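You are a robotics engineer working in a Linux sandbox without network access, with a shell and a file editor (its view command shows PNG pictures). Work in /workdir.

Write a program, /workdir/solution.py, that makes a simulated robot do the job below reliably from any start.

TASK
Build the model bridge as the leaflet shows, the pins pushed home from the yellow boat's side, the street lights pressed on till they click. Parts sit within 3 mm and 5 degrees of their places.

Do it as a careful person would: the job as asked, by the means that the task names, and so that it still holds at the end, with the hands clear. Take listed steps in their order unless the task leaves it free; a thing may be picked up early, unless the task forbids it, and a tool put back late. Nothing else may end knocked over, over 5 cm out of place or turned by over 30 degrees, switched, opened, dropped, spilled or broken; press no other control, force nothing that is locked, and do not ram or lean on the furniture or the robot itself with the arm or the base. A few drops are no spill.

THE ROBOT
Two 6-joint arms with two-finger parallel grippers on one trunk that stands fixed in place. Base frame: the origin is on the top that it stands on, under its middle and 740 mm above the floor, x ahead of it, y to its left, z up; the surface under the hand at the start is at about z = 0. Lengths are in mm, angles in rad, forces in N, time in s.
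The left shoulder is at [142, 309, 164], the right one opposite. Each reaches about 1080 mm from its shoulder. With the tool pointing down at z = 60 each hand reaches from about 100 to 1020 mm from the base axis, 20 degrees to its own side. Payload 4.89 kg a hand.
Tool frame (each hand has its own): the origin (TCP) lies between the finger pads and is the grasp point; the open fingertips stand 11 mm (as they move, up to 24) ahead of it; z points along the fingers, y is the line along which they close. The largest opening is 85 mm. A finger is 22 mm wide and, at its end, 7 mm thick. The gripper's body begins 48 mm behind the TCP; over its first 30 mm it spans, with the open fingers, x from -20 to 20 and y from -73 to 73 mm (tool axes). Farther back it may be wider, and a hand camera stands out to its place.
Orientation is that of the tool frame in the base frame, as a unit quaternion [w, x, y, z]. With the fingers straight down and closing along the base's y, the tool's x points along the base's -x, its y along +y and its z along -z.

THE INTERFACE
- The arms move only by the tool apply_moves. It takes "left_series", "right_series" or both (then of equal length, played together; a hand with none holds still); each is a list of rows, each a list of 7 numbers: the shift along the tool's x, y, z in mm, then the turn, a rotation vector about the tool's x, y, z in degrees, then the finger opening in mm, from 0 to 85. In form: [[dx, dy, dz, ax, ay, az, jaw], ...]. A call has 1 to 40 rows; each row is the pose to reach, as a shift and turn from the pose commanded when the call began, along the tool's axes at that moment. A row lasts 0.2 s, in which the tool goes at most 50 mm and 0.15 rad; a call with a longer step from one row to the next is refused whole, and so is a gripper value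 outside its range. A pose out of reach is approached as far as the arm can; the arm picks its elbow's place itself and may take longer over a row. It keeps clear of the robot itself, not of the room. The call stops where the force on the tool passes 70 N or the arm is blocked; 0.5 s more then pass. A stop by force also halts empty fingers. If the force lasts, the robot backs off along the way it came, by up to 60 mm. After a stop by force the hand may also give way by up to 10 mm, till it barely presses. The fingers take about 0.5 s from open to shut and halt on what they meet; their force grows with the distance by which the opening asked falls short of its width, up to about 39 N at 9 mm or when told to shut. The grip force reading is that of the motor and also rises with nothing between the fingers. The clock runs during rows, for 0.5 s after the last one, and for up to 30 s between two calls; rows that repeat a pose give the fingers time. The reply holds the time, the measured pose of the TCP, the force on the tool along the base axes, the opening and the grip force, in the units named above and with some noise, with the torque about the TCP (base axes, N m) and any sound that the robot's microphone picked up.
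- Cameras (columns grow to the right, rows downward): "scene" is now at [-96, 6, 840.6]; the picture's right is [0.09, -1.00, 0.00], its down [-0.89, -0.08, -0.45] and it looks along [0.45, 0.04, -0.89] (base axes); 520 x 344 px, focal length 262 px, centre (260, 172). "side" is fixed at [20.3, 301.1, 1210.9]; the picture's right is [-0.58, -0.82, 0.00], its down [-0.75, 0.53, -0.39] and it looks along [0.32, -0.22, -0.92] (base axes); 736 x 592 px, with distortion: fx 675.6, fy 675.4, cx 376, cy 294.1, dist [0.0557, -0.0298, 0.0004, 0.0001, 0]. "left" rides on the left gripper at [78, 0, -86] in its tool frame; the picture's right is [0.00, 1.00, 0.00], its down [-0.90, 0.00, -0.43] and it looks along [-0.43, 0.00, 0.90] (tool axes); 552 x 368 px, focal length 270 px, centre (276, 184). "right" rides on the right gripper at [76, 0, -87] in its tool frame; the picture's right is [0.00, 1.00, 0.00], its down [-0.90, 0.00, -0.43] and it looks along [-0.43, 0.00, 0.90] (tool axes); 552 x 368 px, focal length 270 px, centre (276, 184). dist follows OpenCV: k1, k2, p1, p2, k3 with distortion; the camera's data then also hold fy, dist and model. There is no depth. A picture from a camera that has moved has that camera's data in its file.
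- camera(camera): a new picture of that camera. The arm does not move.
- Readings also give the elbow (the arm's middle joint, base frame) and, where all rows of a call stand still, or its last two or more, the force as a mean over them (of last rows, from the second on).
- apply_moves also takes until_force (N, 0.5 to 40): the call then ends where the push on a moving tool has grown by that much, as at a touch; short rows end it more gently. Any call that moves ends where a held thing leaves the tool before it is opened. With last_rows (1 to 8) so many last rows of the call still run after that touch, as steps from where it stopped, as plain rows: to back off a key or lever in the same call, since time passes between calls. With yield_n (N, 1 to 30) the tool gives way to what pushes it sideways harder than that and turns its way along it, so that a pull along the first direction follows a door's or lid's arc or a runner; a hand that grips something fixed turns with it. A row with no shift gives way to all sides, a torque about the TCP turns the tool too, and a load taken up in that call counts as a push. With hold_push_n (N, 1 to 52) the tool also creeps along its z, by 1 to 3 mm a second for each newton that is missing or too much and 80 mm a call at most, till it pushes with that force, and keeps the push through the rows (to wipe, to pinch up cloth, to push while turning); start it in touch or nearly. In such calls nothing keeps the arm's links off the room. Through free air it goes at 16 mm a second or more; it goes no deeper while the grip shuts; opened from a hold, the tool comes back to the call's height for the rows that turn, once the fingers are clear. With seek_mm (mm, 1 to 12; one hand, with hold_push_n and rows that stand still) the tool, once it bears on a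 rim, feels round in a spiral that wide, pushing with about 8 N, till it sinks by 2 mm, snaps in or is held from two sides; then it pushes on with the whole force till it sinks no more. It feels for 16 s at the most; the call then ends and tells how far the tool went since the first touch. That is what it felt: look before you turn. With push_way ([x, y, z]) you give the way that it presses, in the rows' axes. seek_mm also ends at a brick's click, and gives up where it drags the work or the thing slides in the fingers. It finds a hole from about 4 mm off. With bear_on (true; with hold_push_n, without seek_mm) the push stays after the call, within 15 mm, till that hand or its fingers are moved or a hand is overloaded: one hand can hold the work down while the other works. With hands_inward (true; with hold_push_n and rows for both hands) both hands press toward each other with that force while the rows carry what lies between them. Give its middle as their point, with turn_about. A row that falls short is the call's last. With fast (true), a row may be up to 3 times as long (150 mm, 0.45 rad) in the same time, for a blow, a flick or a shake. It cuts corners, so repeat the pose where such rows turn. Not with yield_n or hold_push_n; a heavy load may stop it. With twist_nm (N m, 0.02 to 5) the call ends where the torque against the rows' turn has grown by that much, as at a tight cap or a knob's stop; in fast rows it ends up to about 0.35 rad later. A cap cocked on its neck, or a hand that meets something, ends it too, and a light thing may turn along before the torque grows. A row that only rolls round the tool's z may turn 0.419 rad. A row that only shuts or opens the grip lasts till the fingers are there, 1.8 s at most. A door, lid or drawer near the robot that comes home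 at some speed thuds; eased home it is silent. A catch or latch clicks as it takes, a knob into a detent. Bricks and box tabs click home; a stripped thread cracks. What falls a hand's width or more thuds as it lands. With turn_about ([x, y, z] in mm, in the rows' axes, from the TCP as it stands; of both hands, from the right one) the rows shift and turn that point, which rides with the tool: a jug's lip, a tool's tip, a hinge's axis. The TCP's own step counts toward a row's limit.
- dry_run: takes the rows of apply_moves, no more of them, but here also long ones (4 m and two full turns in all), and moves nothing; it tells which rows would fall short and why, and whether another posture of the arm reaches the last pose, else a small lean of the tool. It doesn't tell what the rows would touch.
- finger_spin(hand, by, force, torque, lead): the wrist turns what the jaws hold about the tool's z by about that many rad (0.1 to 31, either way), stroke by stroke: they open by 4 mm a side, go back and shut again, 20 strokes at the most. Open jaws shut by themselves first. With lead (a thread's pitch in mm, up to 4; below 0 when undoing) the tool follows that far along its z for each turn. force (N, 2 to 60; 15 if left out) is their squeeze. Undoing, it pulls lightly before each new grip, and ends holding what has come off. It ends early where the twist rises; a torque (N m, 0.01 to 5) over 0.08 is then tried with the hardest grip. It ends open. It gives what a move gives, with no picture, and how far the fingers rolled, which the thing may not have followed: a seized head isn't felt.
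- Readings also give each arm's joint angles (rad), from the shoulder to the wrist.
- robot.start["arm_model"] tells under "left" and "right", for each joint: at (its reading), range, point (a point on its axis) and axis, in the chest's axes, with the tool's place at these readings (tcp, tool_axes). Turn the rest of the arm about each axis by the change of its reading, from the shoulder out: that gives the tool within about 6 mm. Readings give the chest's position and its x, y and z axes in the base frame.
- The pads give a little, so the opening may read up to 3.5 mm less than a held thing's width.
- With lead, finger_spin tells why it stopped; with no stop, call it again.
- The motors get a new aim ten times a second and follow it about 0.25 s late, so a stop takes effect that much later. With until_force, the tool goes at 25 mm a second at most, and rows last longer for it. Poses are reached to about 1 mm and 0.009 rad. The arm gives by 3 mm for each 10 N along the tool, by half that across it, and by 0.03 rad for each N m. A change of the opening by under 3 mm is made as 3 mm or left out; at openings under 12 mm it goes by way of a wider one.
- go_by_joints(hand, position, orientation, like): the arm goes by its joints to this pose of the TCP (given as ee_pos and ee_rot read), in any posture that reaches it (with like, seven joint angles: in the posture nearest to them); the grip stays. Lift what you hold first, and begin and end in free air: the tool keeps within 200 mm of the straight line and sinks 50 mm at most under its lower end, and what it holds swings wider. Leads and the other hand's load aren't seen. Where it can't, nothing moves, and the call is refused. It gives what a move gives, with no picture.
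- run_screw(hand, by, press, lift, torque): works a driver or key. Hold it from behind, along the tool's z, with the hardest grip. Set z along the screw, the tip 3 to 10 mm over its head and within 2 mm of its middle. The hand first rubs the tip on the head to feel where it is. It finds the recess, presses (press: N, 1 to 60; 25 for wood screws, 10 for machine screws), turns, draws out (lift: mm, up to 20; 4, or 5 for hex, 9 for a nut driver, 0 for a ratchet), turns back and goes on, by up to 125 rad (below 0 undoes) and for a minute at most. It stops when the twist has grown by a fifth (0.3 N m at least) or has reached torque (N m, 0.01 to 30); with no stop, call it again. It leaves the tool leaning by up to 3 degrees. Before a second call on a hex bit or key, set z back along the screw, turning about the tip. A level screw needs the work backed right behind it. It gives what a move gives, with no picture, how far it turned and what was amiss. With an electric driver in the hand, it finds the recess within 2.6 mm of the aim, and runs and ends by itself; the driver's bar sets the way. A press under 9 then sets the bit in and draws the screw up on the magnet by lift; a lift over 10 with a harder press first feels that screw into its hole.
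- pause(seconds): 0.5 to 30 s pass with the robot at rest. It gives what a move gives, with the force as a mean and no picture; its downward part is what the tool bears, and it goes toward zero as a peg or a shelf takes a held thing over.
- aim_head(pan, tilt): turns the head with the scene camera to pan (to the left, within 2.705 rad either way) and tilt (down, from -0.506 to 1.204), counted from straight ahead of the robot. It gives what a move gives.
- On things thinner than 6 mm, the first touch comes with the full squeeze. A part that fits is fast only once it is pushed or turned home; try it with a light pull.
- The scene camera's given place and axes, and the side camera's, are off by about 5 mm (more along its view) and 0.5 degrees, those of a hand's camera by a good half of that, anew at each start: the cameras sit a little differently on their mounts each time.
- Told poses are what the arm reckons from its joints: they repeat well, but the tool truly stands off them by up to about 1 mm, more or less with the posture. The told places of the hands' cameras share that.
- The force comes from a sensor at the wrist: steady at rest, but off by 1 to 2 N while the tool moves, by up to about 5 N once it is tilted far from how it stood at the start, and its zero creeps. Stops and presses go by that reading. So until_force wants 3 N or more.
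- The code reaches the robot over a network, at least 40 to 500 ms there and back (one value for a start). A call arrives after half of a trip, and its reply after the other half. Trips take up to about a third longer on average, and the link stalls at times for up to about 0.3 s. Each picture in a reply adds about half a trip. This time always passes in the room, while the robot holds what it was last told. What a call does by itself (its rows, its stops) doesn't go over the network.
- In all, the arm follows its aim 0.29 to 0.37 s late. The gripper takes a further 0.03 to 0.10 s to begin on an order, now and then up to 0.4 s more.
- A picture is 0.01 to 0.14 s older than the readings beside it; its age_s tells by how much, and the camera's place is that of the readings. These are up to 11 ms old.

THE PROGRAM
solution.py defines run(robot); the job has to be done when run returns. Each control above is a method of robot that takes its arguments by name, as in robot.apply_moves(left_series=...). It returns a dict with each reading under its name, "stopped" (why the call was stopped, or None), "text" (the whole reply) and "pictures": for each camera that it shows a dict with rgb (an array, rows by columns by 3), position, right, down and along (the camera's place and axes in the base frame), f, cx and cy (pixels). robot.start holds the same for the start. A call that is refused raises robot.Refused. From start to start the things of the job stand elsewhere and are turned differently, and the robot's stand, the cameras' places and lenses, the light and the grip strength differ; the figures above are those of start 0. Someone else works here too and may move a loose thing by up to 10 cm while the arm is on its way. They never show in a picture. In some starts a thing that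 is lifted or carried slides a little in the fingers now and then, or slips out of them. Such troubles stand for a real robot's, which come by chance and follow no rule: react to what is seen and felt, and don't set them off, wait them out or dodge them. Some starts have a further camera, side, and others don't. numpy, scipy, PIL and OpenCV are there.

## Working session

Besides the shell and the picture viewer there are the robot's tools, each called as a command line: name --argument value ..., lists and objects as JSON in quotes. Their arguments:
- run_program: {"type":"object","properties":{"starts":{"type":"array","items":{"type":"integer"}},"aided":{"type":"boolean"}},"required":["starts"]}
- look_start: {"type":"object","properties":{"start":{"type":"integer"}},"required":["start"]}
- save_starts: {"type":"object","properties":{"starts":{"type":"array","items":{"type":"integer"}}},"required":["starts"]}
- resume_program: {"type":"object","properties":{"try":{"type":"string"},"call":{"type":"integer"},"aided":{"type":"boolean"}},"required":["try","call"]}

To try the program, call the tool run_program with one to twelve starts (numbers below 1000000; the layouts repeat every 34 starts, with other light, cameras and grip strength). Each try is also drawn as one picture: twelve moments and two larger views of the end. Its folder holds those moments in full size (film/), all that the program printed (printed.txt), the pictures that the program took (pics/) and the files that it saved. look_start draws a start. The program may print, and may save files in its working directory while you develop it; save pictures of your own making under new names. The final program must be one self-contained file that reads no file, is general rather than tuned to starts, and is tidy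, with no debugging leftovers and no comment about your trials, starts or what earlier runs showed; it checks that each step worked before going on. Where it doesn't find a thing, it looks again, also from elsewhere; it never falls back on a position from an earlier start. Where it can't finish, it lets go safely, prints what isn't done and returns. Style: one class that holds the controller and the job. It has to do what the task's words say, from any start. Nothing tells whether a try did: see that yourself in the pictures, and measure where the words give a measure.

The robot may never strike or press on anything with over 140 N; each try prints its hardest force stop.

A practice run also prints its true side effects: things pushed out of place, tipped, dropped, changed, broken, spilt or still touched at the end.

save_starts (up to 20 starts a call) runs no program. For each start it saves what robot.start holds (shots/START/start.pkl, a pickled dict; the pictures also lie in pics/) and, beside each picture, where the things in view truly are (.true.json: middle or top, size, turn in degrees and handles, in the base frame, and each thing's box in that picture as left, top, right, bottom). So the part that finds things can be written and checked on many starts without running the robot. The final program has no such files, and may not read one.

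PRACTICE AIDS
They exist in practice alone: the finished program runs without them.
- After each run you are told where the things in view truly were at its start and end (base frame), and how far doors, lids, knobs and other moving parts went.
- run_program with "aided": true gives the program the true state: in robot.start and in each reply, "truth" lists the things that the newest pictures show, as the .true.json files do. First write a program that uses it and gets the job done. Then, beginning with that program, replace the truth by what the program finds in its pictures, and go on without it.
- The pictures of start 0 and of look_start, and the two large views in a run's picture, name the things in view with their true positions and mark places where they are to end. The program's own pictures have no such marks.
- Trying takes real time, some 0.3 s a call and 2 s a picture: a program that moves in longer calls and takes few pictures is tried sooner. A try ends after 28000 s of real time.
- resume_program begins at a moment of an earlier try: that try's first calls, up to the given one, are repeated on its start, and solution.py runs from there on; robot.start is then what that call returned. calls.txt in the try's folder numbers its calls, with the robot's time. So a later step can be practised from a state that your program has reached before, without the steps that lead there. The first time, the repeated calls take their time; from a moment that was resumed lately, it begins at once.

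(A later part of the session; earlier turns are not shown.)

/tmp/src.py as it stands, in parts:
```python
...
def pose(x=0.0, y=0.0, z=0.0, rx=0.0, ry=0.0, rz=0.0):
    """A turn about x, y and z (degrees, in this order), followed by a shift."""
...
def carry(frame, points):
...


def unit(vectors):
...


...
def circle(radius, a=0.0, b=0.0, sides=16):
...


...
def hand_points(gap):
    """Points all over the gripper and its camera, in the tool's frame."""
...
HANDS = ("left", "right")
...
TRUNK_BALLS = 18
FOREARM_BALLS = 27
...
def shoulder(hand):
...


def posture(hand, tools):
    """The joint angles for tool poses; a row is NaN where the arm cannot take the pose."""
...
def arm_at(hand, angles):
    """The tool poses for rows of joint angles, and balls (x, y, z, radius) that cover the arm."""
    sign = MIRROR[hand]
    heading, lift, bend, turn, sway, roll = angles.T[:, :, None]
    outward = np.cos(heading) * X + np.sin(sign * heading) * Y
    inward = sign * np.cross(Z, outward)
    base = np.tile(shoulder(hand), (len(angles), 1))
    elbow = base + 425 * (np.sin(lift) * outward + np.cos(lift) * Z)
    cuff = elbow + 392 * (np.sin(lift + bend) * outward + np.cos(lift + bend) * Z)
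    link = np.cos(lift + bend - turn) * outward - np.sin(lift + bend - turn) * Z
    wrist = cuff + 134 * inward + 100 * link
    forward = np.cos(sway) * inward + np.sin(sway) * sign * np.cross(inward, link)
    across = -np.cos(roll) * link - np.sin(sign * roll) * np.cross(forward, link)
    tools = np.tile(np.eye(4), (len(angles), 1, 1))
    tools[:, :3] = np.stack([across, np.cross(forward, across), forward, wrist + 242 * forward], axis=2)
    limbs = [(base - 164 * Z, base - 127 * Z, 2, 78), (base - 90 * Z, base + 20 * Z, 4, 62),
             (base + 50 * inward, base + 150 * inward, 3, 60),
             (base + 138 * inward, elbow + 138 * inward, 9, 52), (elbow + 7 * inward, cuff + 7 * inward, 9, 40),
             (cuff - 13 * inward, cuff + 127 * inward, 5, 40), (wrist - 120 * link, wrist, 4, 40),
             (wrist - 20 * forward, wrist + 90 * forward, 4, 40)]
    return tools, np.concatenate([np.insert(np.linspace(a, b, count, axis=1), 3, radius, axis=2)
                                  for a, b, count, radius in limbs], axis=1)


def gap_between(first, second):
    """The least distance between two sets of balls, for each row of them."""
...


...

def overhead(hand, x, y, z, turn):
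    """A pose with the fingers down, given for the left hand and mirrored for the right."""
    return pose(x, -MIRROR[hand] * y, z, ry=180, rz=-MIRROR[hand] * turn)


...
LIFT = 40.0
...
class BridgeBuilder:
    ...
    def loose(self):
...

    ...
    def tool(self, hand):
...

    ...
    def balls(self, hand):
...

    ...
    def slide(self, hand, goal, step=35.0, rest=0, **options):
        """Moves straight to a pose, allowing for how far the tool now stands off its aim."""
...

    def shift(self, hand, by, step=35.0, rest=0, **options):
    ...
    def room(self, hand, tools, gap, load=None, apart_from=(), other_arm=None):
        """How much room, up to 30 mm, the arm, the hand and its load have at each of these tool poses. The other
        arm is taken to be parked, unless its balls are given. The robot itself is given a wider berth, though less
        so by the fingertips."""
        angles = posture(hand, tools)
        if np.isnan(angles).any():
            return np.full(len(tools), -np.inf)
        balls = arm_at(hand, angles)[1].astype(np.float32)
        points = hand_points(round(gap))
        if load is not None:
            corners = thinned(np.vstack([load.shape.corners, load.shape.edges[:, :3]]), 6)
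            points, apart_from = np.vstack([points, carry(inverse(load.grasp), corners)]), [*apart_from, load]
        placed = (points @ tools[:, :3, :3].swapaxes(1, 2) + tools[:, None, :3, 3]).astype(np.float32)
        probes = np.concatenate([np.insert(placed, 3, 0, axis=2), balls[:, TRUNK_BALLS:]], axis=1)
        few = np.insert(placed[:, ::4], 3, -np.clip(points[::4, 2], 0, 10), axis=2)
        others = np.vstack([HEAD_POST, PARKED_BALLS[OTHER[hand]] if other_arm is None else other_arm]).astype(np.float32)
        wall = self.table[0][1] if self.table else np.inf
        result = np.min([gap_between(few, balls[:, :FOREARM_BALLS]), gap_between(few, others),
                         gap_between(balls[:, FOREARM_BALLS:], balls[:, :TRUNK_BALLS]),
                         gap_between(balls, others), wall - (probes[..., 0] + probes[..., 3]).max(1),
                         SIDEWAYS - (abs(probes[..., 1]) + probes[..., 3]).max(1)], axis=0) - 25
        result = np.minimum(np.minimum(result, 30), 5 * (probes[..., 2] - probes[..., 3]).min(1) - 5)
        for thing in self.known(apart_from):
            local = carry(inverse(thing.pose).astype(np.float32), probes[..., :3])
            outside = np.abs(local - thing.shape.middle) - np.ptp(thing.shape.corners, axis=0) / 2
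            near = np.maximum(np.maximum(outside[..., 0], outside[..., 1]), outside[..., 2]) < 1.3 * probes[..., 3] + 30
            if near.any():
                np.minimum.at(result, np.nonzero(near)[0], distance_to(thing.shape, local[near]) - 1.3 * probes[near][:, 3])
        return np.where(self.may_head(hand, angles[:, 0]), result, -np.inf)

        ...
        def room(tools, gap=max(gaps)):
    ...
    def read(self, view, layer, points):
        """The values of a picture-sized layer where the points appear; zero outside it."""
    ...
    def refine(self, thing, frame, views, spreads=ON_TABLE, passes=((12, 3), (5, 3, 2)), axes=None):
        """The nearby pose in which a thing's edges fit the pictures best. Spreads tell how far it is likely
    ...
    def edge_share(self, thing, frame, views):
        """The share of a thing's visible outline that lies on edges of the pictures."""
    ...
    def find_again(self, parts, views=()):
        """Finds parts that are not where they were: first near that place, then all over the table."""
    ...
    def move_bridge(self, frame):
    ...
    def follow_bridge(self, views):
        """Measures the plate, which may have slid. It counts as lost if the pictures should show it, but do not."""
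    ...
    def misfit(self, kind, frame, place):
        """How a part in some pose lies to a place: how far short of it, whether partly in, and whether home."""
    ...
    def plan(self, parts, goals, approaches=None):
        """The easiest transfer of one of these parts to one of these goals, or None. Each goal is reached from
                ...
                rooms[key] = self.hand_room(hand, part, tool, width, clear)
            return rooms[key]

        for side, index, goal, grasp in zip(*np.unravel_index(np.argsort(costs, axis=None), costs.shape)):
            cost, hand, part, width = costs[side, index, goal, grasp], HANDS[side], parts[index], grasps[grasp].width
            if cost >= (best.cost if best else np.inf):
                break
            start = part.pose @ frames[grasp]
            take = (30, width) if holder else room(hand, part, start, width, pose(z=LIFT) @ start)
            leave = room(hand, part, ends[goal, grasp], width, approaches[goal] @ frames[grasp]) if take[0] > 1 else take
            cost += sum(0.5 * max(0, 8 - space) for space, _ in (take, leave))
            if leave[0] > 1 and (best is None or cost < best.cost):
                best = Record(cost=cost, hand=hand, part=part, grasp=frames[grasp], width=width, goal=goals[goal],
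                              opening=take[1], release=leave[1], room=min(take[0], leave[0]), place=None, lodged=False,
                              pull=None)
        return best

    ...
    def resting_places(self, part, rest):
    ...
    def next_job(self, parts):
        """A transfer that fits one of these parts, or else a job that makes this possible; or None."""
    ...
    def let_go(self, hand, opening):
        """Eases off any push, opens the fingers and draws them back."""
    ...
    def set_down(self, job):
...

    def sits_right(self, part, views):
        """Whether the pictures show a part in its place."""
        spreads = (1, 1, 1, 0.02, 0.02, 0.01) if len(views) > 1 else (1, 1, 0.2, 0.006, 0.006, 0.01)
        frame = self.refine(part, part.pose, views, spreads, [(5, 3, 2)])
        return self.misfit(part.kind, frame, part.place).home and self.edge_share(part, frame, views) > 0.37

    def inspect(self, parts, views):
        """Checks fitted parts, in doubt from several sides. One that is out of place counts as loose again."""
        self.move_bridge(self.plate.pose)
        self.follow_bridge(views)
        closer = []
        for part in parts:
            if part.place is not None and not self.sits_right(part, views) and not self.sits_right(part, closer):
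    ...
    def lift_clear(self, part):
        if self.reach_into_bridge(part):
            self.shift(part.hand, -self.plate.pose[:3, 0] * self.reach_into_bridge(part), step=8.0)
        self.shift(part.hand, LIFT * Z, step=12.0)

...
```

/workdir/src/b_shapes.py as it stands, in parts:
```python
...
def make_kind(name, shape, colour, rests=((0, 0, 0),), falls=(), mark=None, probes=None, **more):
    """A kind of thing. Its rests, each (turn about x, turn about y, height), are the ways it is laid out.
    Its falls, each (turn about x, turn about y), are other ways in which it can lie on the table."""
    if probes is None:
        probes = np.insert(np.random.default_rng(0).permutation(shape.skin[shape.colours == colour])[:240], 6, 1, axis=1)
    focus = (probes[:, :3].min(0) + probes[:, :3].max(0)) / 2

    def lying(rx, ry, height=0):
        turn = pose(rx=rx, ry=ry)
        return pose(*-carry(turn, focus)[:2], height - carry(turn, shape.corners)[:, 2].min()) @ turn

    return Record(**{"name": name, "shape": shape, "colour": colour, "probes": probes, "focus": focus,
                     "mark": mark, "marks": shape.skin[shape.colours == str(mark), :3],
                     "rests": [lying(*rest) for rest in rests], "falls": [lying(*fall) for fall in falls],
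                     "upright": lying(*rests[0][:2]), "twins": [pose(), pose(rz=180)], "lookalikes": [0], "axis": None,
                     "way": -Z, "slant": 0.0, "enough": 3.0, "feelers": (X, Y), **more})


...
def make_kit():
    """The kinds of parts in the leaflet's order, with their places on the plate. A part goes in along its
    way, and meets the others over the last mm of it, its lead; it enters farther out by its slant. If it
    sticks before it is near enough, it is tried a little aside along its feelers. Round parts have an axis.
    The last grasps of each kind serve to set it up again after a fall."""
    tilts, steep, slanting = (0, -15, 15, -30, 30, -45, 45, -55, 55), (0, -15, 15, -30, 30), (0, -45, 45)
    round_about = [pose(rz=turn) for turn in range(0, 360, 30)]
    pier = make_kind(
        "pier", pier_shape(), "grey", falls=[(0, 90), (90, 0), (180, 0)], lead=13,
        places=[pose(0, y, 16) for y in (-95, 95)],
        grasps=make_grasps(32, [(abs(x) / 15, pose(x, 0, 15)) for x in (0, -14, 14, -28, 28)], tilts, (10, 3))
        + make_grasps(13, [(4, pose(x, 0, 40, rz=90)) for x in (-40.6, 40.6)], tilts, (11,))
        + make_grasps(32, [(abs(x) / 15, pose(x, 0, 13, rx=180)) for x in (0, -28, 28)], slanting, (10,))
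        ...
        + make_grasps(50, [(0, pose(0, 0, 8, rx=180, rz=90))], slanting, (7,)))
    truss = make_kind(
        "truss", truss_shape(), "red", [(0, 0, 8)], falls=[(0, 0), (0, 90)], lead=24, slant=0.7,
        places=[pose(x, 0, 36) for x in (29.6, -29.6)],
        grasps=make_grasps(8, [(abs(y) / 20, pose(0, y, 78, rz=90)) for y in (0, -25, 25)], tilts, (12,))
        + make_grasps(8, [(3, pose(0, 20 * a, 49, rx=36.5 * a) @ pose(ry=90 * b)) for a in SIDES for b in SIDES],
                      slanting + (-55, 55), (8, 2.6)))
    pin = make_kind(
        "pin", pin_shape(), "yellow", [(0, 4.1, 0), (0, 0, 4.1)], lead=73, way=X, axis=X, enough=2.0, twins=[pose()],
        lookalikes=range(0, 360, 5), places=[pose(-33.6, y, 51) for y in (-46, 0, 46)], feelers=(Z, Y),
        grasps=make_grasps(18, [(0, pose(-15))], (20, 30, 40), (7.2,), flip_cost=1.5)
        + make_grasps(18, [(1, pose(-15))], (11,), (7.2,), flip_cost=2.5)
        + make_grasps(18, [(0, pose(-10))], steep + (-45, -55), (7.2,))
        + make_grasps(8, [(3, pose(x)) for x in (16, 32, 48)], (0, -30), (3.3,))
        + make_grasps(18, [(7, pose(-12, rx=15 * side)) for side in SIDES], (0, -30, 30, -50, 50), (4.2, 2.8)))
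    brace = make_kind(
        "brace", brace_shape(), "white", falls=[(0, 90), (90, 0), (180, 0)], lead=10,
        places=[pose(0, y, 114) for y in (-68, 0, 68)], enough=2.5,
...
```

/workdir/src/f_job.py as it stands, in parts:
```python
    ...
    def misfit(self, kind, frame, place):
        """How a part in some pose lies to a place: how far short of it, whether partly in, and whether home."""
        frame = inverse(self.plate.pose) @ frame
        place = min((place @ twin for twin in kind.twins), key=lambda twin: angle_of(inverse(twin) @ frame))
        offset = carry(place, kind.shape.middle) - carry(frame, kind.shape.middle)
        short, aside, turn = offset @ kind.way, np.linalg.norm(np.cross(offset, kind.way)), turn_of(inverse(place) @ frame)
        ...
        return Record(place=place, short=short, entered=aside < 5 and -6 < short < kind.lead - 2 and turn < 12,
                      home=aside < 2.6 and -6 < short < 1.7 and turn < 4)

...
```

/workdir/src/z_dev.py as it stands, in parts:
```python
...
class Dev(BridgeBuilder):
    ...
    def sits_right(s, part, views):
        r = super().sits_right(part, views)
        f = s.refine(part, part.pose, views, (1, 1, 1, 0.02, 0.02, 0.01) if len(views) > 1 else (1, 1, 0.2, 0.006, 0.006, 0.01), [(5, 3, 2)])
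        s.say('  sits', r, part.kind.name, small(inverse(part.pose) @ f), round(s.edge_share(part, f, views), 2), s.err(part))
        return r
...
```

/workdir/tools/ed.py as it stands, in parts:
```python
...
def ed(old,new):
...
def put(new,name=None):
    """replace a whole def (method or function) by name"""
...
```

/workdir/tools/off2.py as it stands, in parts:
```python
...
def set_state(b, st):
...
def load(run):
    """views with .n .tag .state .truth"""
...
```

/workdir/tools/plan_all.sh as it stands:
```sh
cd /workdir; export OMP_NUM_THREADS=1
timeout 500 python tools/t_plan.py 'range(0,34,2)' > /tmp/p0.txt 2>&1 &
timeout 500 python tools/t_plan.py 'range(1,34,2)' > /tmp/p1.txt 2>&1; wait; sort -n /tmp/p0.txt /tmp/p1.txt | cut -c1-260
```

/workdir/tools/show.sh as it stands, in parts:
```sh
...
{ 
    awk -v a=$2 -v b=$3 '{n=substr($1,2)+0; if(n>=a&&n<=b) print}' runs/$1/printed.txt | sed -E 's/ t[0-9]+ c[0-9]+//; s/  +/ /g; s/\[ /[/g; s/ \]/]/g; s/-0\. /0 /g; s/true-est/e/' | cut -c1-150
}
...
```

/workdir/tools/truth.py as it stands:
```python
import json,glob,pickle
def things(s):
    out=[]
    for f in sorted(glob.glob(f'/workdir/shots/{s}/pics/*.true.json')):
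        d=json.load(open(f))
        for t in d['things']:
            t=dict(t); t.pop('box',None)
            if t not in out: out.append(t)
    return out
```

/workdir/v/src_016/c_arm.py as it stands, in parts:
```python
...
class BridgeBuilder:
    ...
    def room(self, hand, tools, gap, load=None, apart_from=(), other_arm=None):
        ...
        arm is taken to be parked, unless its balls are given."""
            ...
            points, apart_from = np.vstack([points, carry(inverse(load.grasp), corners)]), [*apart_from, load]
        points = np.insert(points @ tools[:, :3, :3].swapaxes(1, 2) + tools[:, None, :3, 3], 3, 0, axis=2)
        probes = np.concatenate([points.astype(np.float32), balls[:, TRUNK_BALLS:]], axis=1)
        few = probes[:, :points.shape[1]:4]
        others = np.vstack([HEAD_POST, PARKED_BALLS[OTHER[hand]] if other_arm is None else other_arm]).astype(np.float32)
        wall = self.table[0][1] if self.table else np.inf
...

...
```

View /tmp/o.png

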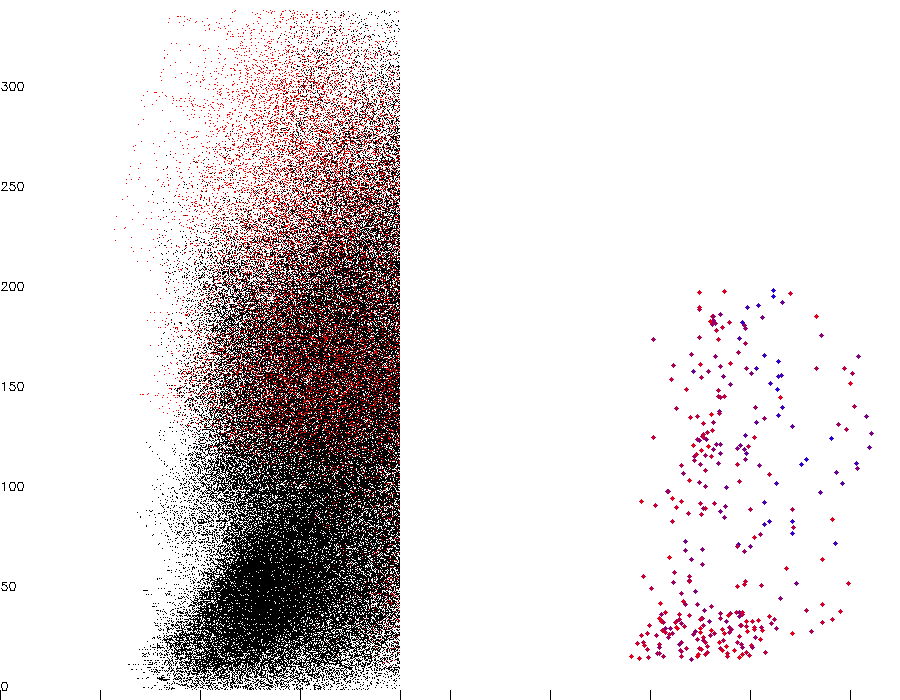

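```bash
cd /workdir; cat > /tmp/a.py <<'E'
__name__='x'
exec(open('/workdir/tools/t_keep.py').read())
im=np.full((640,1280,3),255,np.uint8); R=[]
for T,gap,_ in D:
    a=posture('left',T[None])
    if np.isnan(a).any(): continue
    B=arm_at('left',a)[1][0]; H=hand_points(gap); P=carry(T,H)
    d=np.linalg.norm(P[:,None]-B[:FOREARM_BALLS,:3],axis=2)-B[:FOREARM_BALLS,3]; i,j=np.unravel_index(d.argmin(),d.shape)
    w=gap_between(B[FOREARM_BALLS:],B[:TRUNK_BALLS])
    R.append((d.min(),j,w,*H[i],gap,*P[i],np.degrees(a[0,2])))
    q=(P[i]-shoulder('left'))[:2]
    if j<6: cv2.circle(im,(int(320+640*(P[i,2]>60)-2*q[1]),int(320-2*q[0])),3,(0,0,255) if gap==20 else (255,0,0),-1 if H[i,2]>-10 else 1)
for c in (320,960):
    for r in (50,75,100,125): cv2.circle(im,(c,320),2*r,(200,200,200))
cv2.imwrite('/tmp/o.png',im[:560,40:1240:][::1])
R=np.array(R)
for j in np.unique(R[:,1]): print(j,(R[:,1]==j).sum(),np.percentile(R[R[:,1]==j,0],[0,25,50,75,100]).round())
E
python /tmp/a.py
```

```text
0.0 22 [-12.  -0.   9.  20.  42.]
1.0 97 [-6. 10. 18. 27. 50.]
3.0 8 [13. 24. 29. 32. 36.]
4.0 3 [24. 25. 26. 27. 28.]
5.0 11 [ 9. 27. 32. 36. 43.]
6.0 28 [-9. 12. 22. 31. 37.]
7.0 74 [-7. 11. 25. 33. 50.]
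8.0 60 [ 4. 12. 22. 32. 53.]
10.0 1 [24. 24. 24. 24. 24.]
26.0 21 [ 3.  9. 23. 26. 43.]
```

View /tmp/o.png

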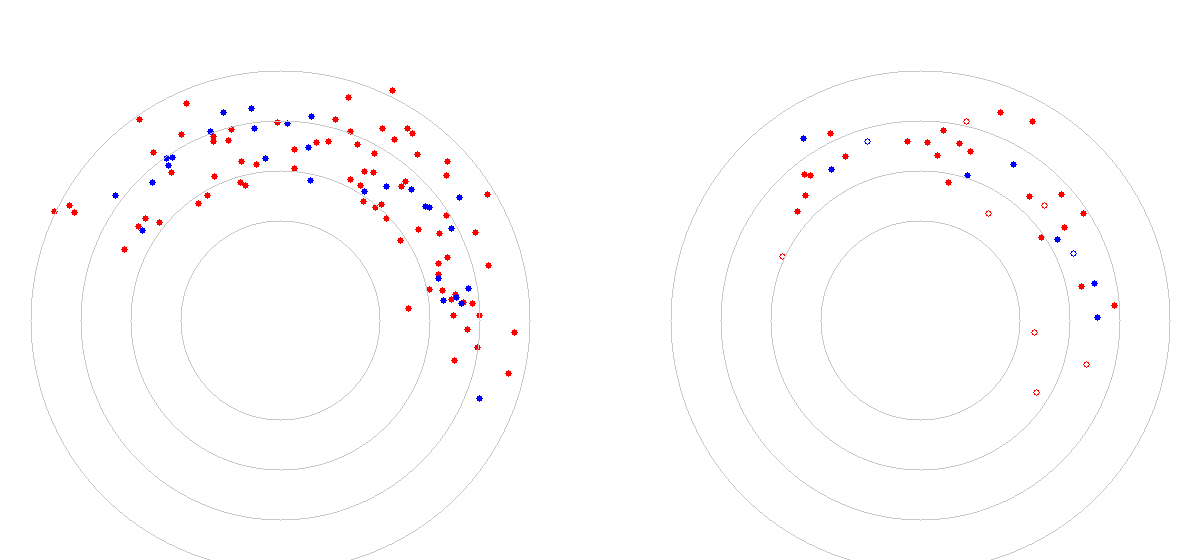

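```bash
cd /workdir; sed -i 's/H=hand_points(gap)/H=hand_points(85)/' /tmp/a.py; python /tmp/a.py; python tools/raw.py 024_start25 12 19; python tools/raw.py 024_start25 40 45
```

```text
0.0 4 [ 9. 10. 10. 13. 21.]
1.0 105 [ 3. 15. 21. 25. 30.]
3.0 9 [ 6. 14. 17. 17. 23.]
4.0 5 [21. 21. 21. 23. 24.]
5.0 17 [ 9. 17. 21. 23. 32.]
6.0 34 [-9.  9. 15. 18. 30.]
7.0 77 [-7. 12. 19. 26. 34.]
8.0 62 [ 8. 12. 23. 28. 33.]
10.0 1 [27. 27. 27. 27. 27.]
26.0 11 [ 3.  7.  9. 18. 23.]
12 2 [0.9 1.6 9. ] {} [195.7, 446.7, 57.6] [-1.1, 1.1, -1.9] 37.4 
13 7 [-0.1 -0.6 34.9] {'until_force': 7} [175.8, 447.8, 28.6] [-1.1, 0.6, -1.9] 37.4 
14 2 [-0.1  0.8 -0.2] {} [176.2, 446.7, 29.7] [-1.2, 0.7, -1.9] 37.4 
15 2 [ 0.2 -0.3  0.9] {} [175.7, 447.7, 28.3] [-1.1, 1.1, -1.5] 37.4 
16 2 [-0.1  0.7 -0.5] {} [175.2, 446.3, 28.3] [-0.9, 1.6, -1.6] 37.4 
17 3 [0. 0. 0.] {} [175.3, 446.4, 29.2] [-0.8, 1.1, -1.6] 20.4 
18 4 [-22.6   0.3 -33. ] {} [176.1, 446.7, 31.3] [-1.3, 1.1, -1.9] 20.4 
19 4 [-23.   -0.2 -32.8] {} [176.1, 446.7, 31.2] [-1.3, 0.9, -2.1] 20.4 
40 2 [-0.5 -0.4  0.4] {} [195.4, 452.1, 57.2] [-1.4, 0.9, -1.8] 37.4 
41 2 [ 0.4  0.3 -0.6] {} [196.8, 451.7, 57.4] [-1.3, 1.3, -1.6] 37.4 
42 8 [-0.6 -0.6 35.3] {'until_force': 7} [176.5, 448.0, 29.2] [-0.4, 1.4, -1.1] 37.4 
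43 3 [0. 0. 0.] {} [176.4, 447.9, 29.1] [-0.4, 1.0, -1.3] 20.7 
44 4 [-23.   -0.1 -32.7] {} [176.2, 447.8, 36.4] [-1.2, 1.0, -1.9] 20.7 
45 4 [-22.9  -0.1 -32.8] {} [176.3, 447.9, 36.4] [-1.6, 0.8, -1.9] 20.7 
```

View /tmp/o.png

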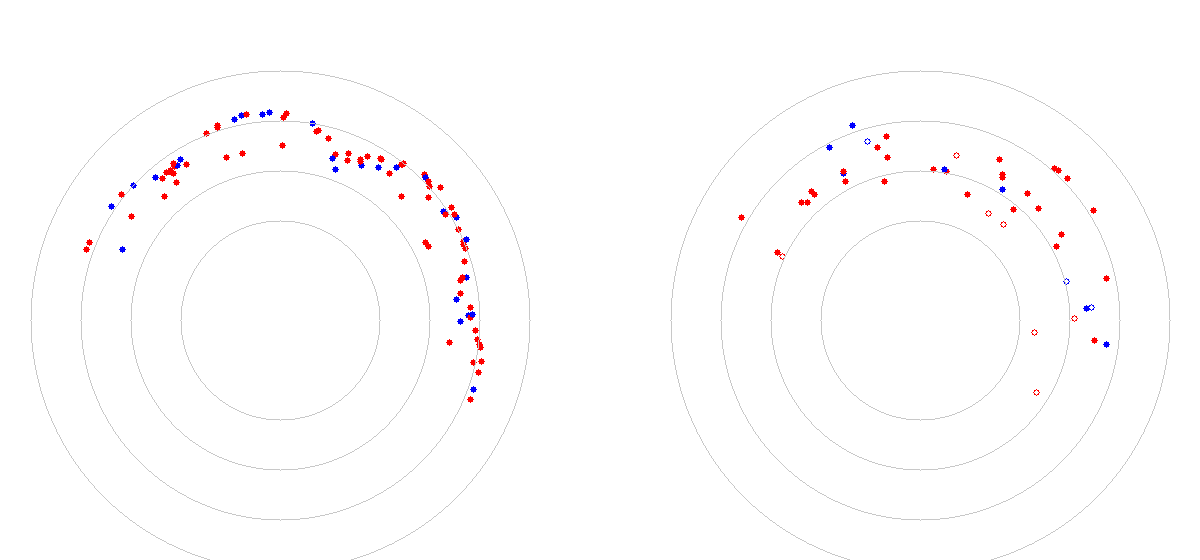

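```bash
cd /workdir; cat >> /tmp/a.py <<'E'
S=R[(R[:,1]<2)&(R[:,5]>0)]; q=S[:,7:9]-shoulder('left')[:2]; az=np.degrees(np.arctan2(q[:,1],q[:,0])); r=np.hypot(*q.T)
for a0 in range(-120,80,20):
    m=(az>=a0)&(az<a0+20); print(a0,' '.join(f'{z:.0f}:{x:.0f}' for z,x in sorted(zip(S[m,9],r[m]))))
E
python /tmp/a.py | tail -10
```

```text
-120 29:99 34:103 44:103 47:103 50:103
-100 20:85 27:90 30:89 32:95 36:98 36:96 37:94 41:101 41:91 47:100 49:99 56:96 82:94 93:88
-80 1:99 20:83 21:83 33:93 33:97 37:94 38:100 39:96 47:100 50:102 56:99 67:96
-60 16:87 25:96 26:98 28:98 28:100 32:102 33:103 33:102 35:102 35:104 36:103 54:102 62:101 63:103 63:102 72:102
-40 24:91 25:80 27:96 27:91 28:87 31:89 31:87 33:99 35:90 41:95 50:90 50:93 51:100 54:99 56:95 63:89
-20 22:87 29:85 30:87 39:96 41:101 41:103 43:97 45:94 51:100 89:75
0 17:85 19:85 32:101 36:104 38:103 39:102 42:104 43:104 52:103 63:103 86:93 89:89
20 29:90 29:86 33:92 33:100 38:94 42:93 47:91 48:93 51:93 52:95 58:91 59:93 67:97 88:82
40 19:85 25:91 36:99 38:101 48:95 53:102
60 18:86 45:103 47:103 66:103
```

```bash
cd /workdir; cat > /tmp/e.py <<'E'
import sys; sys.path.insert(0,'tools')
from ed import *
ed('''        placed = (points @ tools[:, :3, :3].swapaxes(1, 2) + tools[:, None, :3, 3]).astype(np.float32)
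        probes = np.concatenate([np.insert(placed, 3, 0, axis=2), balls[:, TRUNK_BALLS:]], axis=1)
        few = np.insert(placed[:, ::4], 3, -np.clip(points[::4, 2], 0, 10), axis=2)
''','''        points = np.insert(points @ tools[:, :3, :3].swapaxes(1, 2) + tools[:, None, :3, 3], 3, 0, axis=2)
        probes = np.concatenate([points.astype(np.float32), balls[:, TRUNK_BALLS:]], axis=1)
        few = np.concatenate([probes[:, :16], probes[:, 16:points.shape[1]:4]], axis=1)
''')
ed(''' The robot itself is given a wider berth, though less
        so by the fingertips."""''','"""')
ed('''[(base - 164 * Z, base - 127 * Z, 2, 78), (base - 90 * Z, base + 20 * Z, 4, 62),
             (base + 50 * inward, base + 150 * inward, 3, 60),''','''[(base - 114 * Z, base, 1, 78), (base - 140 * Z, base + 20 * Z, 5, 64),
             (base + 50 * inward, base + 150 * inward, 3, 65),''')
ed('''def overhead(hand''','''def way_up(tool):
    """The shift that lifts a part clear. Beside the foot of an arm it leans away from that."""
    away = min(((tool[:3, 3] - shoulder(hand)) * (1, 1, 0) for hand in HANDS), key=np.linalg.norm)
    return LIFT * (Z + 0.6 * unit(away) * (np.linalg.norm(away) < 150))


def overhead(hand''')
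ed('room(hand, part, start, width, pose(z=LIFT) @ start)','room(hand, part, start, width, pose(*way_up(start)) @ start)')
ed('self.shift(part.hand, LIFT * Z, step=12.0)','self.shift(part.hand, way_up(self.tool(part.hand)), step=12.0)')
put('''
    def put_aside(self, part):
        """Sets a held part down on a free spot, as gently as the way in which it is held allows."""
        plans = (self.plan([part], self.resting_places(part, pose(z=drop) @ rest))
                 for drop in (0, 4, 12, 30) for rest in [part.kind.upright] + part.kind.falls)
        job = next(filter(None, plans), None)
        if job:
            part.failed.append((job.hand, job.goal @ job.grasp))
            self.set_down(job)
            part.failed.pop()

    def recover(self, job):
        """After a setback, leaves the hand empty and clear and the part at a known place."""
        hand, part = job.hand, job.part
        part.failed.append((hand, self.tool(hand)))
        for step in [self.lift_clear, self.put_aside] + [self.draw_back, self.put_aside] * 3:
            with suppress(RuntimeError):
                if part.hand:
                    step(part)
        if self.jaw[hand] == 0:
            with suppress(RuntimeError):
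                self.let_go(hand, min(job.opening, job.release))
        if part.place is None and part.pose is not None:
            part.fallen = True
            self.find_again([part])
''','recover')
ed('''    def put_aside(''','''    def draw_back(self, part):
        self.slide(part.hand, self.tool(part.hand) @ pose(z=-20), step=5.0, until_force=8)

    def put_aside(''')
put('''
    def sits_right(self, part, views):
        """Whether the pictures show a part in its place, rather than short of it."""
        spreads = (1, 1, 1, 0.02, 0.02, 0.01) if len(views) > 1 else (1, 1, 0.2, 0.006, 0.006, 0.01)
        found = []
        for short in (0, 3, 6, 9):
            frame = pose(*self.plate.pose[:3, :3] @ part.kind.way * -short) @ part.pose
            frame = self.refine(part, frame, views, spreads, [(5, 3, 2)])
            found.append((self.edge_share(part, frame, views) - 0.05 * bool(short), frame))
        score, frame = max(found, key=lambda result: result[0])
        return self.misfit(part.kind, frame, part.place).home and score > 0.37
''')
E
python /tmp/e.py; cat > tools/t_sits.py <<'E'
exec(open('/workdir/tools/off2.py').read())
from collections import defaultdict
C=defaultdict(lambda:defaultdict(list))
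for run in sys.argv[1:]:
    b,V=load(run); prev=set(); sets=[]
    for v in V:
        now={i for i,t in enumerate(v.state['things']) if t['place'] is not None}
        if v.tag=='transfer' and now-prev: sets.append(('one',[v],now-prev))
        prev=now
    if len(now)==17 and all(v.tag=='look_round' for v in V[-4:]) and V[-5].tag=='transfer': sets.append(('end',V[-4:],{i for i in now if i>8}))
    for tag,W,I in sets:
        set_state(b,W[-1].state); b.move_bridge(b.plate.pose); b.follow_bridge(W)
        for i in I:
            p=b.things[i]; place=p.place
            for d in (0,3,5,8,14):
                p.place=pose(*p.kind.way*d)@place; p.pose=b.plate.pose@p.place; r=b.sits_right(p,W); C[tag,p.kind.name][d].append(r)
            p.place=place; p.pose=b.plate.pose@place
for k in sorted(C): print(k,len(C[k][0]),[int(sum(x)) for x in C[k].values()])
E
export OMP_NUM_THREADS=1; (timeout 560 python tools/t_sits.py runs/019_* > /tmp/1.txt 2>&1 &  timeout 560 python tools/t_sits.py runs/022_* runs/023_* > /tmp/2.txt 2>&1; wait); paste /tmp/1.txt /tmp/2.txt
```

```text
('end', 'brace') 33 [33, 0, 0, 0, 0]	('end', 'brace') 45 [45, 0, 0, 0, 0]
('end', 'pin') 33 [33, 3, 0, 0, 0]	('end', 'pin') 45 [45, 14, 0, 0, 0]
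('end', 'ramp') 22 [22, 8, 0, 0, 0]	('end', 'ramp') 30 [30, 8, 1, 0, 0]
('end', 'street light') 44 [44, 4, 0, 0, 0]	('end', 'street light') 60 [60, 9, 1, 0, 0]
('one', 'brace') 33 [33, 14, 3, 0, 0]	('one', 'brace') 51 [51, 17, 4, 0, 0]
('one', 'deck') 12 [12, 3, 0, 0, 0]	('one', 'deck') 17 [17, 5, 0, 0, 0]
('one', 'pier') 24 [24, 0, 0, 0, 0]	('one', 'pier') 36 [36, 0, 0, 0, 0]
('one', 'pin') 35 [35, 28, 0, 0, 1]	('one', 'pin') 51 [46, 43, 0, 2, 0]
('one', 'ramp') 22 [22, 0, 0, 0, 0]	('one', 'ramp') 34 [33, 1, 0, 0, 0]
('one', 'street light') 44 [44, 20, 5, 0, 0]	('one', 'street light') 67 [65, 26, 3, 0, 5]
('one', 'truss') 24 [24, 23, 22, 0, 3]	('one', 'truss') 34 [34, 33, 28, 3, 7]
```

```bash
cd /workdir; cat > /tmp/e.py <<'E'
import sys; sys.path.insert(0,'tools')
from ed import *
ed('''views, spreads, [(5, 3, 2)])
            found.append((self.edge_share(part, frame, views) - 0.05 * bool(short), frame))''','''views, spreads, [(5, 3), (3, 2)])
            found.append((self.edge_share(part, frame, views) - 0.02 * bool(short), frame))''')
E
python /tmp/e.py; export OMP_NUM_THREADS=1; (timeout 570 python tools/t_sits.py runs/019_* runs/023_start[45]* > /tmp/1.txt 2>&1 &  timeout 570 python tools/t_sits.py runs/022_* runs/023_start6* > /tmp/2.txt 2>&1; wait); paste /tmp/1.txt /tmp/2.txt
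```

```text
('end', 'brace') 39 [39, 0, 0, 0, 0]	('end', 'brace') 36 [36, 0, 0, 0, 0]
('end', 'pin') 39 [39, 2, 0, 0, 0]	('end', 'pin') 36 [36, 5, 0, 0, 0]
('end', 'ramp') 26 [25, 1, 0, 0, 0]	('end', 'ramp') 24 [24, 0, 0, 0, 0]
('end', 'street light') 52 [52, 0, 0, 0, 0]	('end', 'street light') 48 [48, 0, 0, 0, 0]
('one', 'brace') 39 [39, 5, 0, 0, 0]	('one', 'brace') 39 [39, 4, 0, 0, 0]
('one', 'deck') 14 [14, 0, 0, 0, 0]	('one', 'deck') 13 [13, 1, 0, 0, 0]
('one', 'pier') 28 [28, 0, 0, 0, 0]	('one', 'pier') 28 [28, 0, 0, 0, 0]
('one', 'pin') 41 [39, 10, 0, 1, 1]	('one', 'pin') 39 [37, 18, 0, 1, 0]
('one', 'ramp') 26 [24, 0, 0, 0, 0]	('one', 'ramp') 26 [26, 1, 0, 0, 0]
('one', 'street light') 52 [52, 8, 3, 0, 1]	('one', 'street light') 52 [50, 6, 1, 0, 0]
('one', 'truss') 28 [28, 16, 1, 0, 0]	('one', 'truss') 26 [26, 16, 2, 0, 1]
```

```bash
cd /workdir; cat > /tmp/e.py <<'E'
import sys; sys.path.insert(0,'tools')
from ed import *
ed('-6 < short < 1.7 and turn < 4','-6 < short < kind.proud and turn < 4')
ed('"enough": 3.0, ','"enough": 3.0, "proud": 2.3, ')
ed('''way=X, axis=X, enough=2.0, twins=[pose()],
        lookalikes=range(0, 360, 5), places''','''way=X, axis=X, enough=2.0, proud=1.7,
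        twins=[pose()], lookalikes=range(0, 360, 5), places''')
ed('''along its feelers. Round parts have an axis.
    The last grasps of each kind serve to set it up again after a fall."""''','''along its feelers. In the end it may stand
    proud by so much. Round parts have an axis. The last grasps of each kind serve to set it up after a fall."""''')
E
python /tmp/e.py; sed -i 's/f = s.refine(part, part.pose, views, (1, 1, 1, 0.02, 0.02, 0.01) if len(views) > 1 else (1, 1, 0.2, 0.006, 0.006, 0.01), \[(5, 3, 2)\])/if not views: return r\n        f = s.refine(part, part.pose, views, (1, 1, 1, 0.02, 0.02, 0.01) if len(views) > 1 else (1, 1, 0.2, 0.006, 0.006, 0.01), [(5, 3), (3, 2)])/' src/z_dev.py; bash tools/plan_all.sh | awk 'NF>3' | cut -c1-200; OMP_NUM_THREADS=1 python tools/why.py 023_start25 576; python mk.py dev resume=runs/023_start25:576
```

```text
1 16 32s brace r [448 -157] l15 r1.7 
5 16 24s pin r [281 -532] l4 r13.6 DETOUR[311 -536]up1
8 16 22s ramp r [618 -154] l45 r7.1 DETOUR[588 -195]up1
13 16 20s pin r [182 -514] l34 r13.7 DETOUR[261 -606]up1
15 16 26s pin r [163 -327] l48 r7.5 DETOUR[525 -413]up1
17 16 64s pin r [222 -569] l26 r10.3 DETOUR[610 -538]up1 | pin l [234 -356] l15 r2.0 DETOUR[429  -3]up1
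22 16 27s pin r [ 65 -274] l34 r7.9 DETOUR[490 -309]up1
25 16 19s light l [180 452] l45 r1.3 
28 16 23s pin l [178 -260] l4 r7.9 DETOUR[459 117]up1
[array([ 2.7, -0.5,  0. ,  1.8,  1.3,  1.6, -0. ]), array([0.4, 0.1, 0. , 2.2, 1.9, 1.1, 0.8])]
street light [167.2 447.1   0. ][  -0.     -0.   -150.06]
[(-inf, 0.6, 'l', 73, 2.3), (-inf, 0.6, 'l', 72, 2.7), (-inf, 0.5, 'l', 71, 3.4), (-inf, 0.1, 'l', 5, 3.4), (-inf, -1.6, 'l', 69, 2.3), (-inf, -1.6, 'l', 68, 2.6), (-inf, -2.0, 'l', 3, 2.3), (-inf, -2.0, 'l', 2, 2.7), (-inf, -2.6, 'r', 67, 2.7), (-inf, -2.6, 'r', 66, 2.8), (-inf, -2.6, 'l', 67, 1.4), (-inf, -2.6, 'l', 66, 1.7), (-inf, -3.0, 'l', 0, 1.8), (-inf, -5.8, 'l', 65, 3.4)]
1862 lines
```

resume_program --try "023_start25" --call 576 --aided true

```text
start 25: the program ran to its end; ended at 1536 s after 151 calls; force stops 0; side effects: none; picture: runs/026_start25/film.png
truly, at the start (base frame, mm): grey pier middle [79.0, 233.0, 24.0], turned 149.0 degrees; grey pier middle [268.0, 626.0, 24.0], turned 99.0 degrees; black road deck middle [489.0, 165.0, 9.0], turned -97.0 degrees; red truss middle [501.0, 435.0, 52.0], turned -90.0 degrees; red truss middle [453.0, 435.0, 52.0], turned -90.0 degrees; yellow-headed pin middle [321.0, -178.0, 13.0], turned -98.0 degrees; yellow-headed pin middle [268.0, -381.0, 7.0], turned -95.0 degrees; yellow-headed pin middle [413.0, -170.0, 7.0], turned -5.0 degrees; white cross brace middle [148.0, -238.0, 9.0], turned -20.0 degrees; white cross brace middle [612.0, -287.0, 9.0], turned -76.0 degrees; white cross brace middle [125.0, -39.0, 9.0], turned 167.0 degrees; black ramp middle [601.0, -198.0, 22.0], turned -39.0 degrees; black ramp middle [476.0, -42.0, 22.0], turned -53.0 degrees; green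 street light middle [167.0, 448.0, 44.0], turned 77.0 degrees; green street light middle [325.0, 483.0, 44.0], turned 70.0 degrees; green street light middle [446.0, -253.0, 44.0], turned 58.0 degrees
truly, at the end (base frame, mm): grey pier middle [318.0, 210.0, 40.0], turned -90.0 degrees; grey pier middle [316.0, 20.0, 40.0], turned 90.0 degrees; black road deck middle [317.0, 115.0, 51.0], turned -90.0 degrees; red truss middle [288.0, 115.0, 80.0], turned 90.0 degrees; red truss middle [347.0, 115.0, 80.0], turned 90.0 degrees; yellow-headed pin middle [310.0, 69.0, 51.0], turned -90.0 degrees; yellow-headed pin middle [310.0, 160.0, 51.0], turned -90.0 degrees; yellow-headed pin middle [309.0, 114.0, 51.0], turned -90.0 degrees; white cross brace middle [317.0, 115.0, 123.0], turned 90.0 degrees; white cross brace middle [317.0, 47.0, 123.0], turned -90.0 degrees; white cross brace middle [317.0, 182.0, 123.0], turned -90.0 degrees; black ramp middle [318.0, 276.0, 38.0], turned 90.0 degrees; black ramp middle [316.0, -47.0, 38.0], turned -91.0 degrees; green street light middle [260.0, 288.0, 60.0], turned 108.0 degrees; green street light middle [374.0, 287.0, 60.0], turned -168.0 degrees; green street light middle [373.0, -57.0, 60.0], turned -50.0 degrees
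```

```bash
cd /workdir; cut -c1-200 runs/026_start25/printed.txt | sed -E 's/ t[0-9]+ c[0-9]+//; s/  +/ /g' | grep -v -E "sits True (brace|ramp|street)" | head -40
```

```text
[0] JOB None
[40] search street light 0.67 [167.5 447.6 0. ][ 0. 0. -122.6]
Setback: no street light was found that can be fitted.
[41] JOB street light left from [167.5 447.6 0. ][ 0. 0. -122.6] to table[330. 554. 0.][ 0. 0. -150.] grasp [-15.4 8.9 25.6][180. -55. -30.] room 1.0
[59] picked True moved [ 1.2 -0.8 0. ][0. 0. 0.] true-est [0.8 1. 0. ] yaw 19.6 tilt 0 gap 20.7
[62] grip [-0.8 0.5 0.1][-0.2 0.3 0. ] true-est [ 0.5 0.5 -0.4] yaw 19.2 tilt 1 fits 0.73
[66] feel short 0.0 F [-1.7 1.3 -1. ]
[68] JOB street light left from [330.6 554.5 0. ][ 0. 0. -150.] to place[-57. 172. 16.][ 0. 0. -90.] grasp [-4.7 8.2 28.8][180. -35. -60.] room 3.0
[80] picked True moved [ 0.6 -0.4 0. ][0. 0. 0.] true-est [ 0. 0.4 -0. ] yaw 20.0 tilt 0 gap 20.7
[83] grip [-0.2 0.3 0. ][ 0. -0.2 0. ] true-est [ 0.2 0.7 -0.5] yaw 19.9 tilt 0 fits 0.61
[83] offset [-0.4 1.4 21.4]
[98] feel short 1.5 F [-2.1 0.3 6.1]
[99] grip [ 0.2 -0.4 0. ][0.3 0.1 0. ] true-est [ 0.8 1. -0.7] yaw 19.2 tilt 0 fits 0.63
[99] offset [-0.7 0.3 1.7]
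 ! 100 ['heard: snap']
[100] press went [ 0.2 0. -1.3] F [-4. -0.7 28.9] None
[113] sits False pin [-0.8 -1.1 0.3][ 0.1 -0. -0.1] 0.62 true-est [-5.4 0.4 0. ] yaw 0.3 tilt 0
[120] sits False pin [-5. -1.2 -0.5][-0. 0.3 0.1] 0.88 true-est [-5.3 0.3 0. ] yaw 0.3 tilt 0
[120] FIND AGAIN [('pin', array([282.8, 68.8, 51. ]))]
[120] search pin 0.69 [277.4 67.9 51.3][-0. 0.8 -0.4]
[120] sits True pin [-1.7 -0.9 0.2][-0. -0.4 0. ] 0.88 true-est [-1.5 -0.7 0. ] yaw 0.3 tilt 0
[120] sits True pin [-0.4 -1.2 -0.1][0.2 0.1 0.1] 0.84 true-est [ 0.2 -0.7 0. ] yaw 0.3 tilt 0
[121] JOB pin left from [277.4 68.8 51. ][ 0. 0. -0.3] to place[-33.6 -46. 51. ][0. 0. 0.] grasp [-22.1 0. 19.4][180. 20. 180.] room 3.0
[131] picked True moved [ 0.2 -0.7 0. ][0. 0. 1.1] true-est [-0.1 0.5 0. ] yaw -0.8 tilt 0 gap 18.1
[132] offset [-5.6 -0.5 0.3]
[134] feel short -0.3 F [-0.3 -0.9 0.7]
[135] offset [ 0.5 0.4 -0.3]
[136] home went 0.2 F 3.2
[139] sits True pin [ 0.4 -0.3 0. ][0. 0.1 0. ] 0.81 true-est [0.3 0. 0. ] yaw 0.3 tilt 0
[148] sits True pin [ 0.2 -0.1 0.1][0.1 0.7 0. ] 0.89 true-est [0.6 0.3 0. ] yaw 0.3 tilt 0
[148] sits True pin [-0.7 -0.8 0. ][-0.1 -0.5 -0.1] 0.88 true-est [-0.7 -0.7 0. ] yaw 0.3 tilt 0
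[148] sits True pin [ 0. -0.9 -0. ][-0.1 -0.1 -0.1] 0.81 true-est [ 0.1 -0.7 0. ] yaw 0.3 tilt 0
The bridge is built.
[151] END
 
```

```bash
cd /workdir; cat > /tmp/e.py <<'E'
import sys; sys.path.insert(0,'tools')
from ed import *
ed('(base - 114 * Z, base, 1, 78)','(base - 104 * Z, base, 1, 78)')
E
python /tmp/e.py; OMP_NUM_THREADS=1 python tools/why.py 023_start25 576; cat > /tmp/a.py <<'E'
import sys
exec(open('tools/t_plan.py').read())
b,V=load('runs/023_start25'); set_state(b,b.L['marks'][576]); b.reading=[r for n,_,_,r in b.L['log'] if n==576][0]
p=b.loose()[0]
for x in (165,166,167,168):
    o=[]
    for t in (0,7,15,22):
        p.pose=pose(x,447,0,rz=t); j=b.next_job([p]); o.append(j and (j.place is not None,round(float(j.room),1)))
    print(x,o)
E
OMP_NUM_THREADS=1 python /tmp/a.py
```

```text
[array([ 2.7, -0.5,  0. ,  1.8,  1.3,  1.6, -0. ]), array([0.4, 0.1, 0. , 2.2, 1.9, 1.1, 0.8])]
street light [167.2 447.1   0. ][  -0.     -0.   -150.06]
[(-inf, 4.1, 'l', 73, 2.3), (-inf, 4.1, 'l', 72, 2.7), (-inf, 3.8, 'l', 71, 3.4), (-inf, 3.4, 'l', 5, 3.4), (-inf, 2.0, 'l', 69, 2.3), (-inf, 2.0, 'l', 68, 2.6), (-inf, 1.6, 'l', 3, 2.3), (-inf, 1.6, 'l', 2, 2.7), (-inf, 1.3, 'r', 67, 2.7), (-inf, 1.3, 'r', 66, 2.8), (-inf, 1.3, 'l', 66, 1.7), (-inf, 0.9, 'l', 0, 1.8), (-inf, 0.4, 'l', 67, 1.4), (-inf, -2.4, 'l', 65, 3.4)]
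165 [(False, 1.8), (True, 1.2), (True, 2.4), (True, 1.2)]
166 [(False, 2.7), (True, 2.1), (True, 2.7), (True, 2.0)]
167 [(False, 1.8), (True, 2.7), (True, 2.7), (True, 2.7)]
168 [(True, 1.8), (True, 2.7), (True, 2.7), (True, 2.7)]
```

```bash
cd /workdir; cp -r src v/src_026; python mk.py dev extra=tools/x_drop.py
```

```text
1880 lines
```

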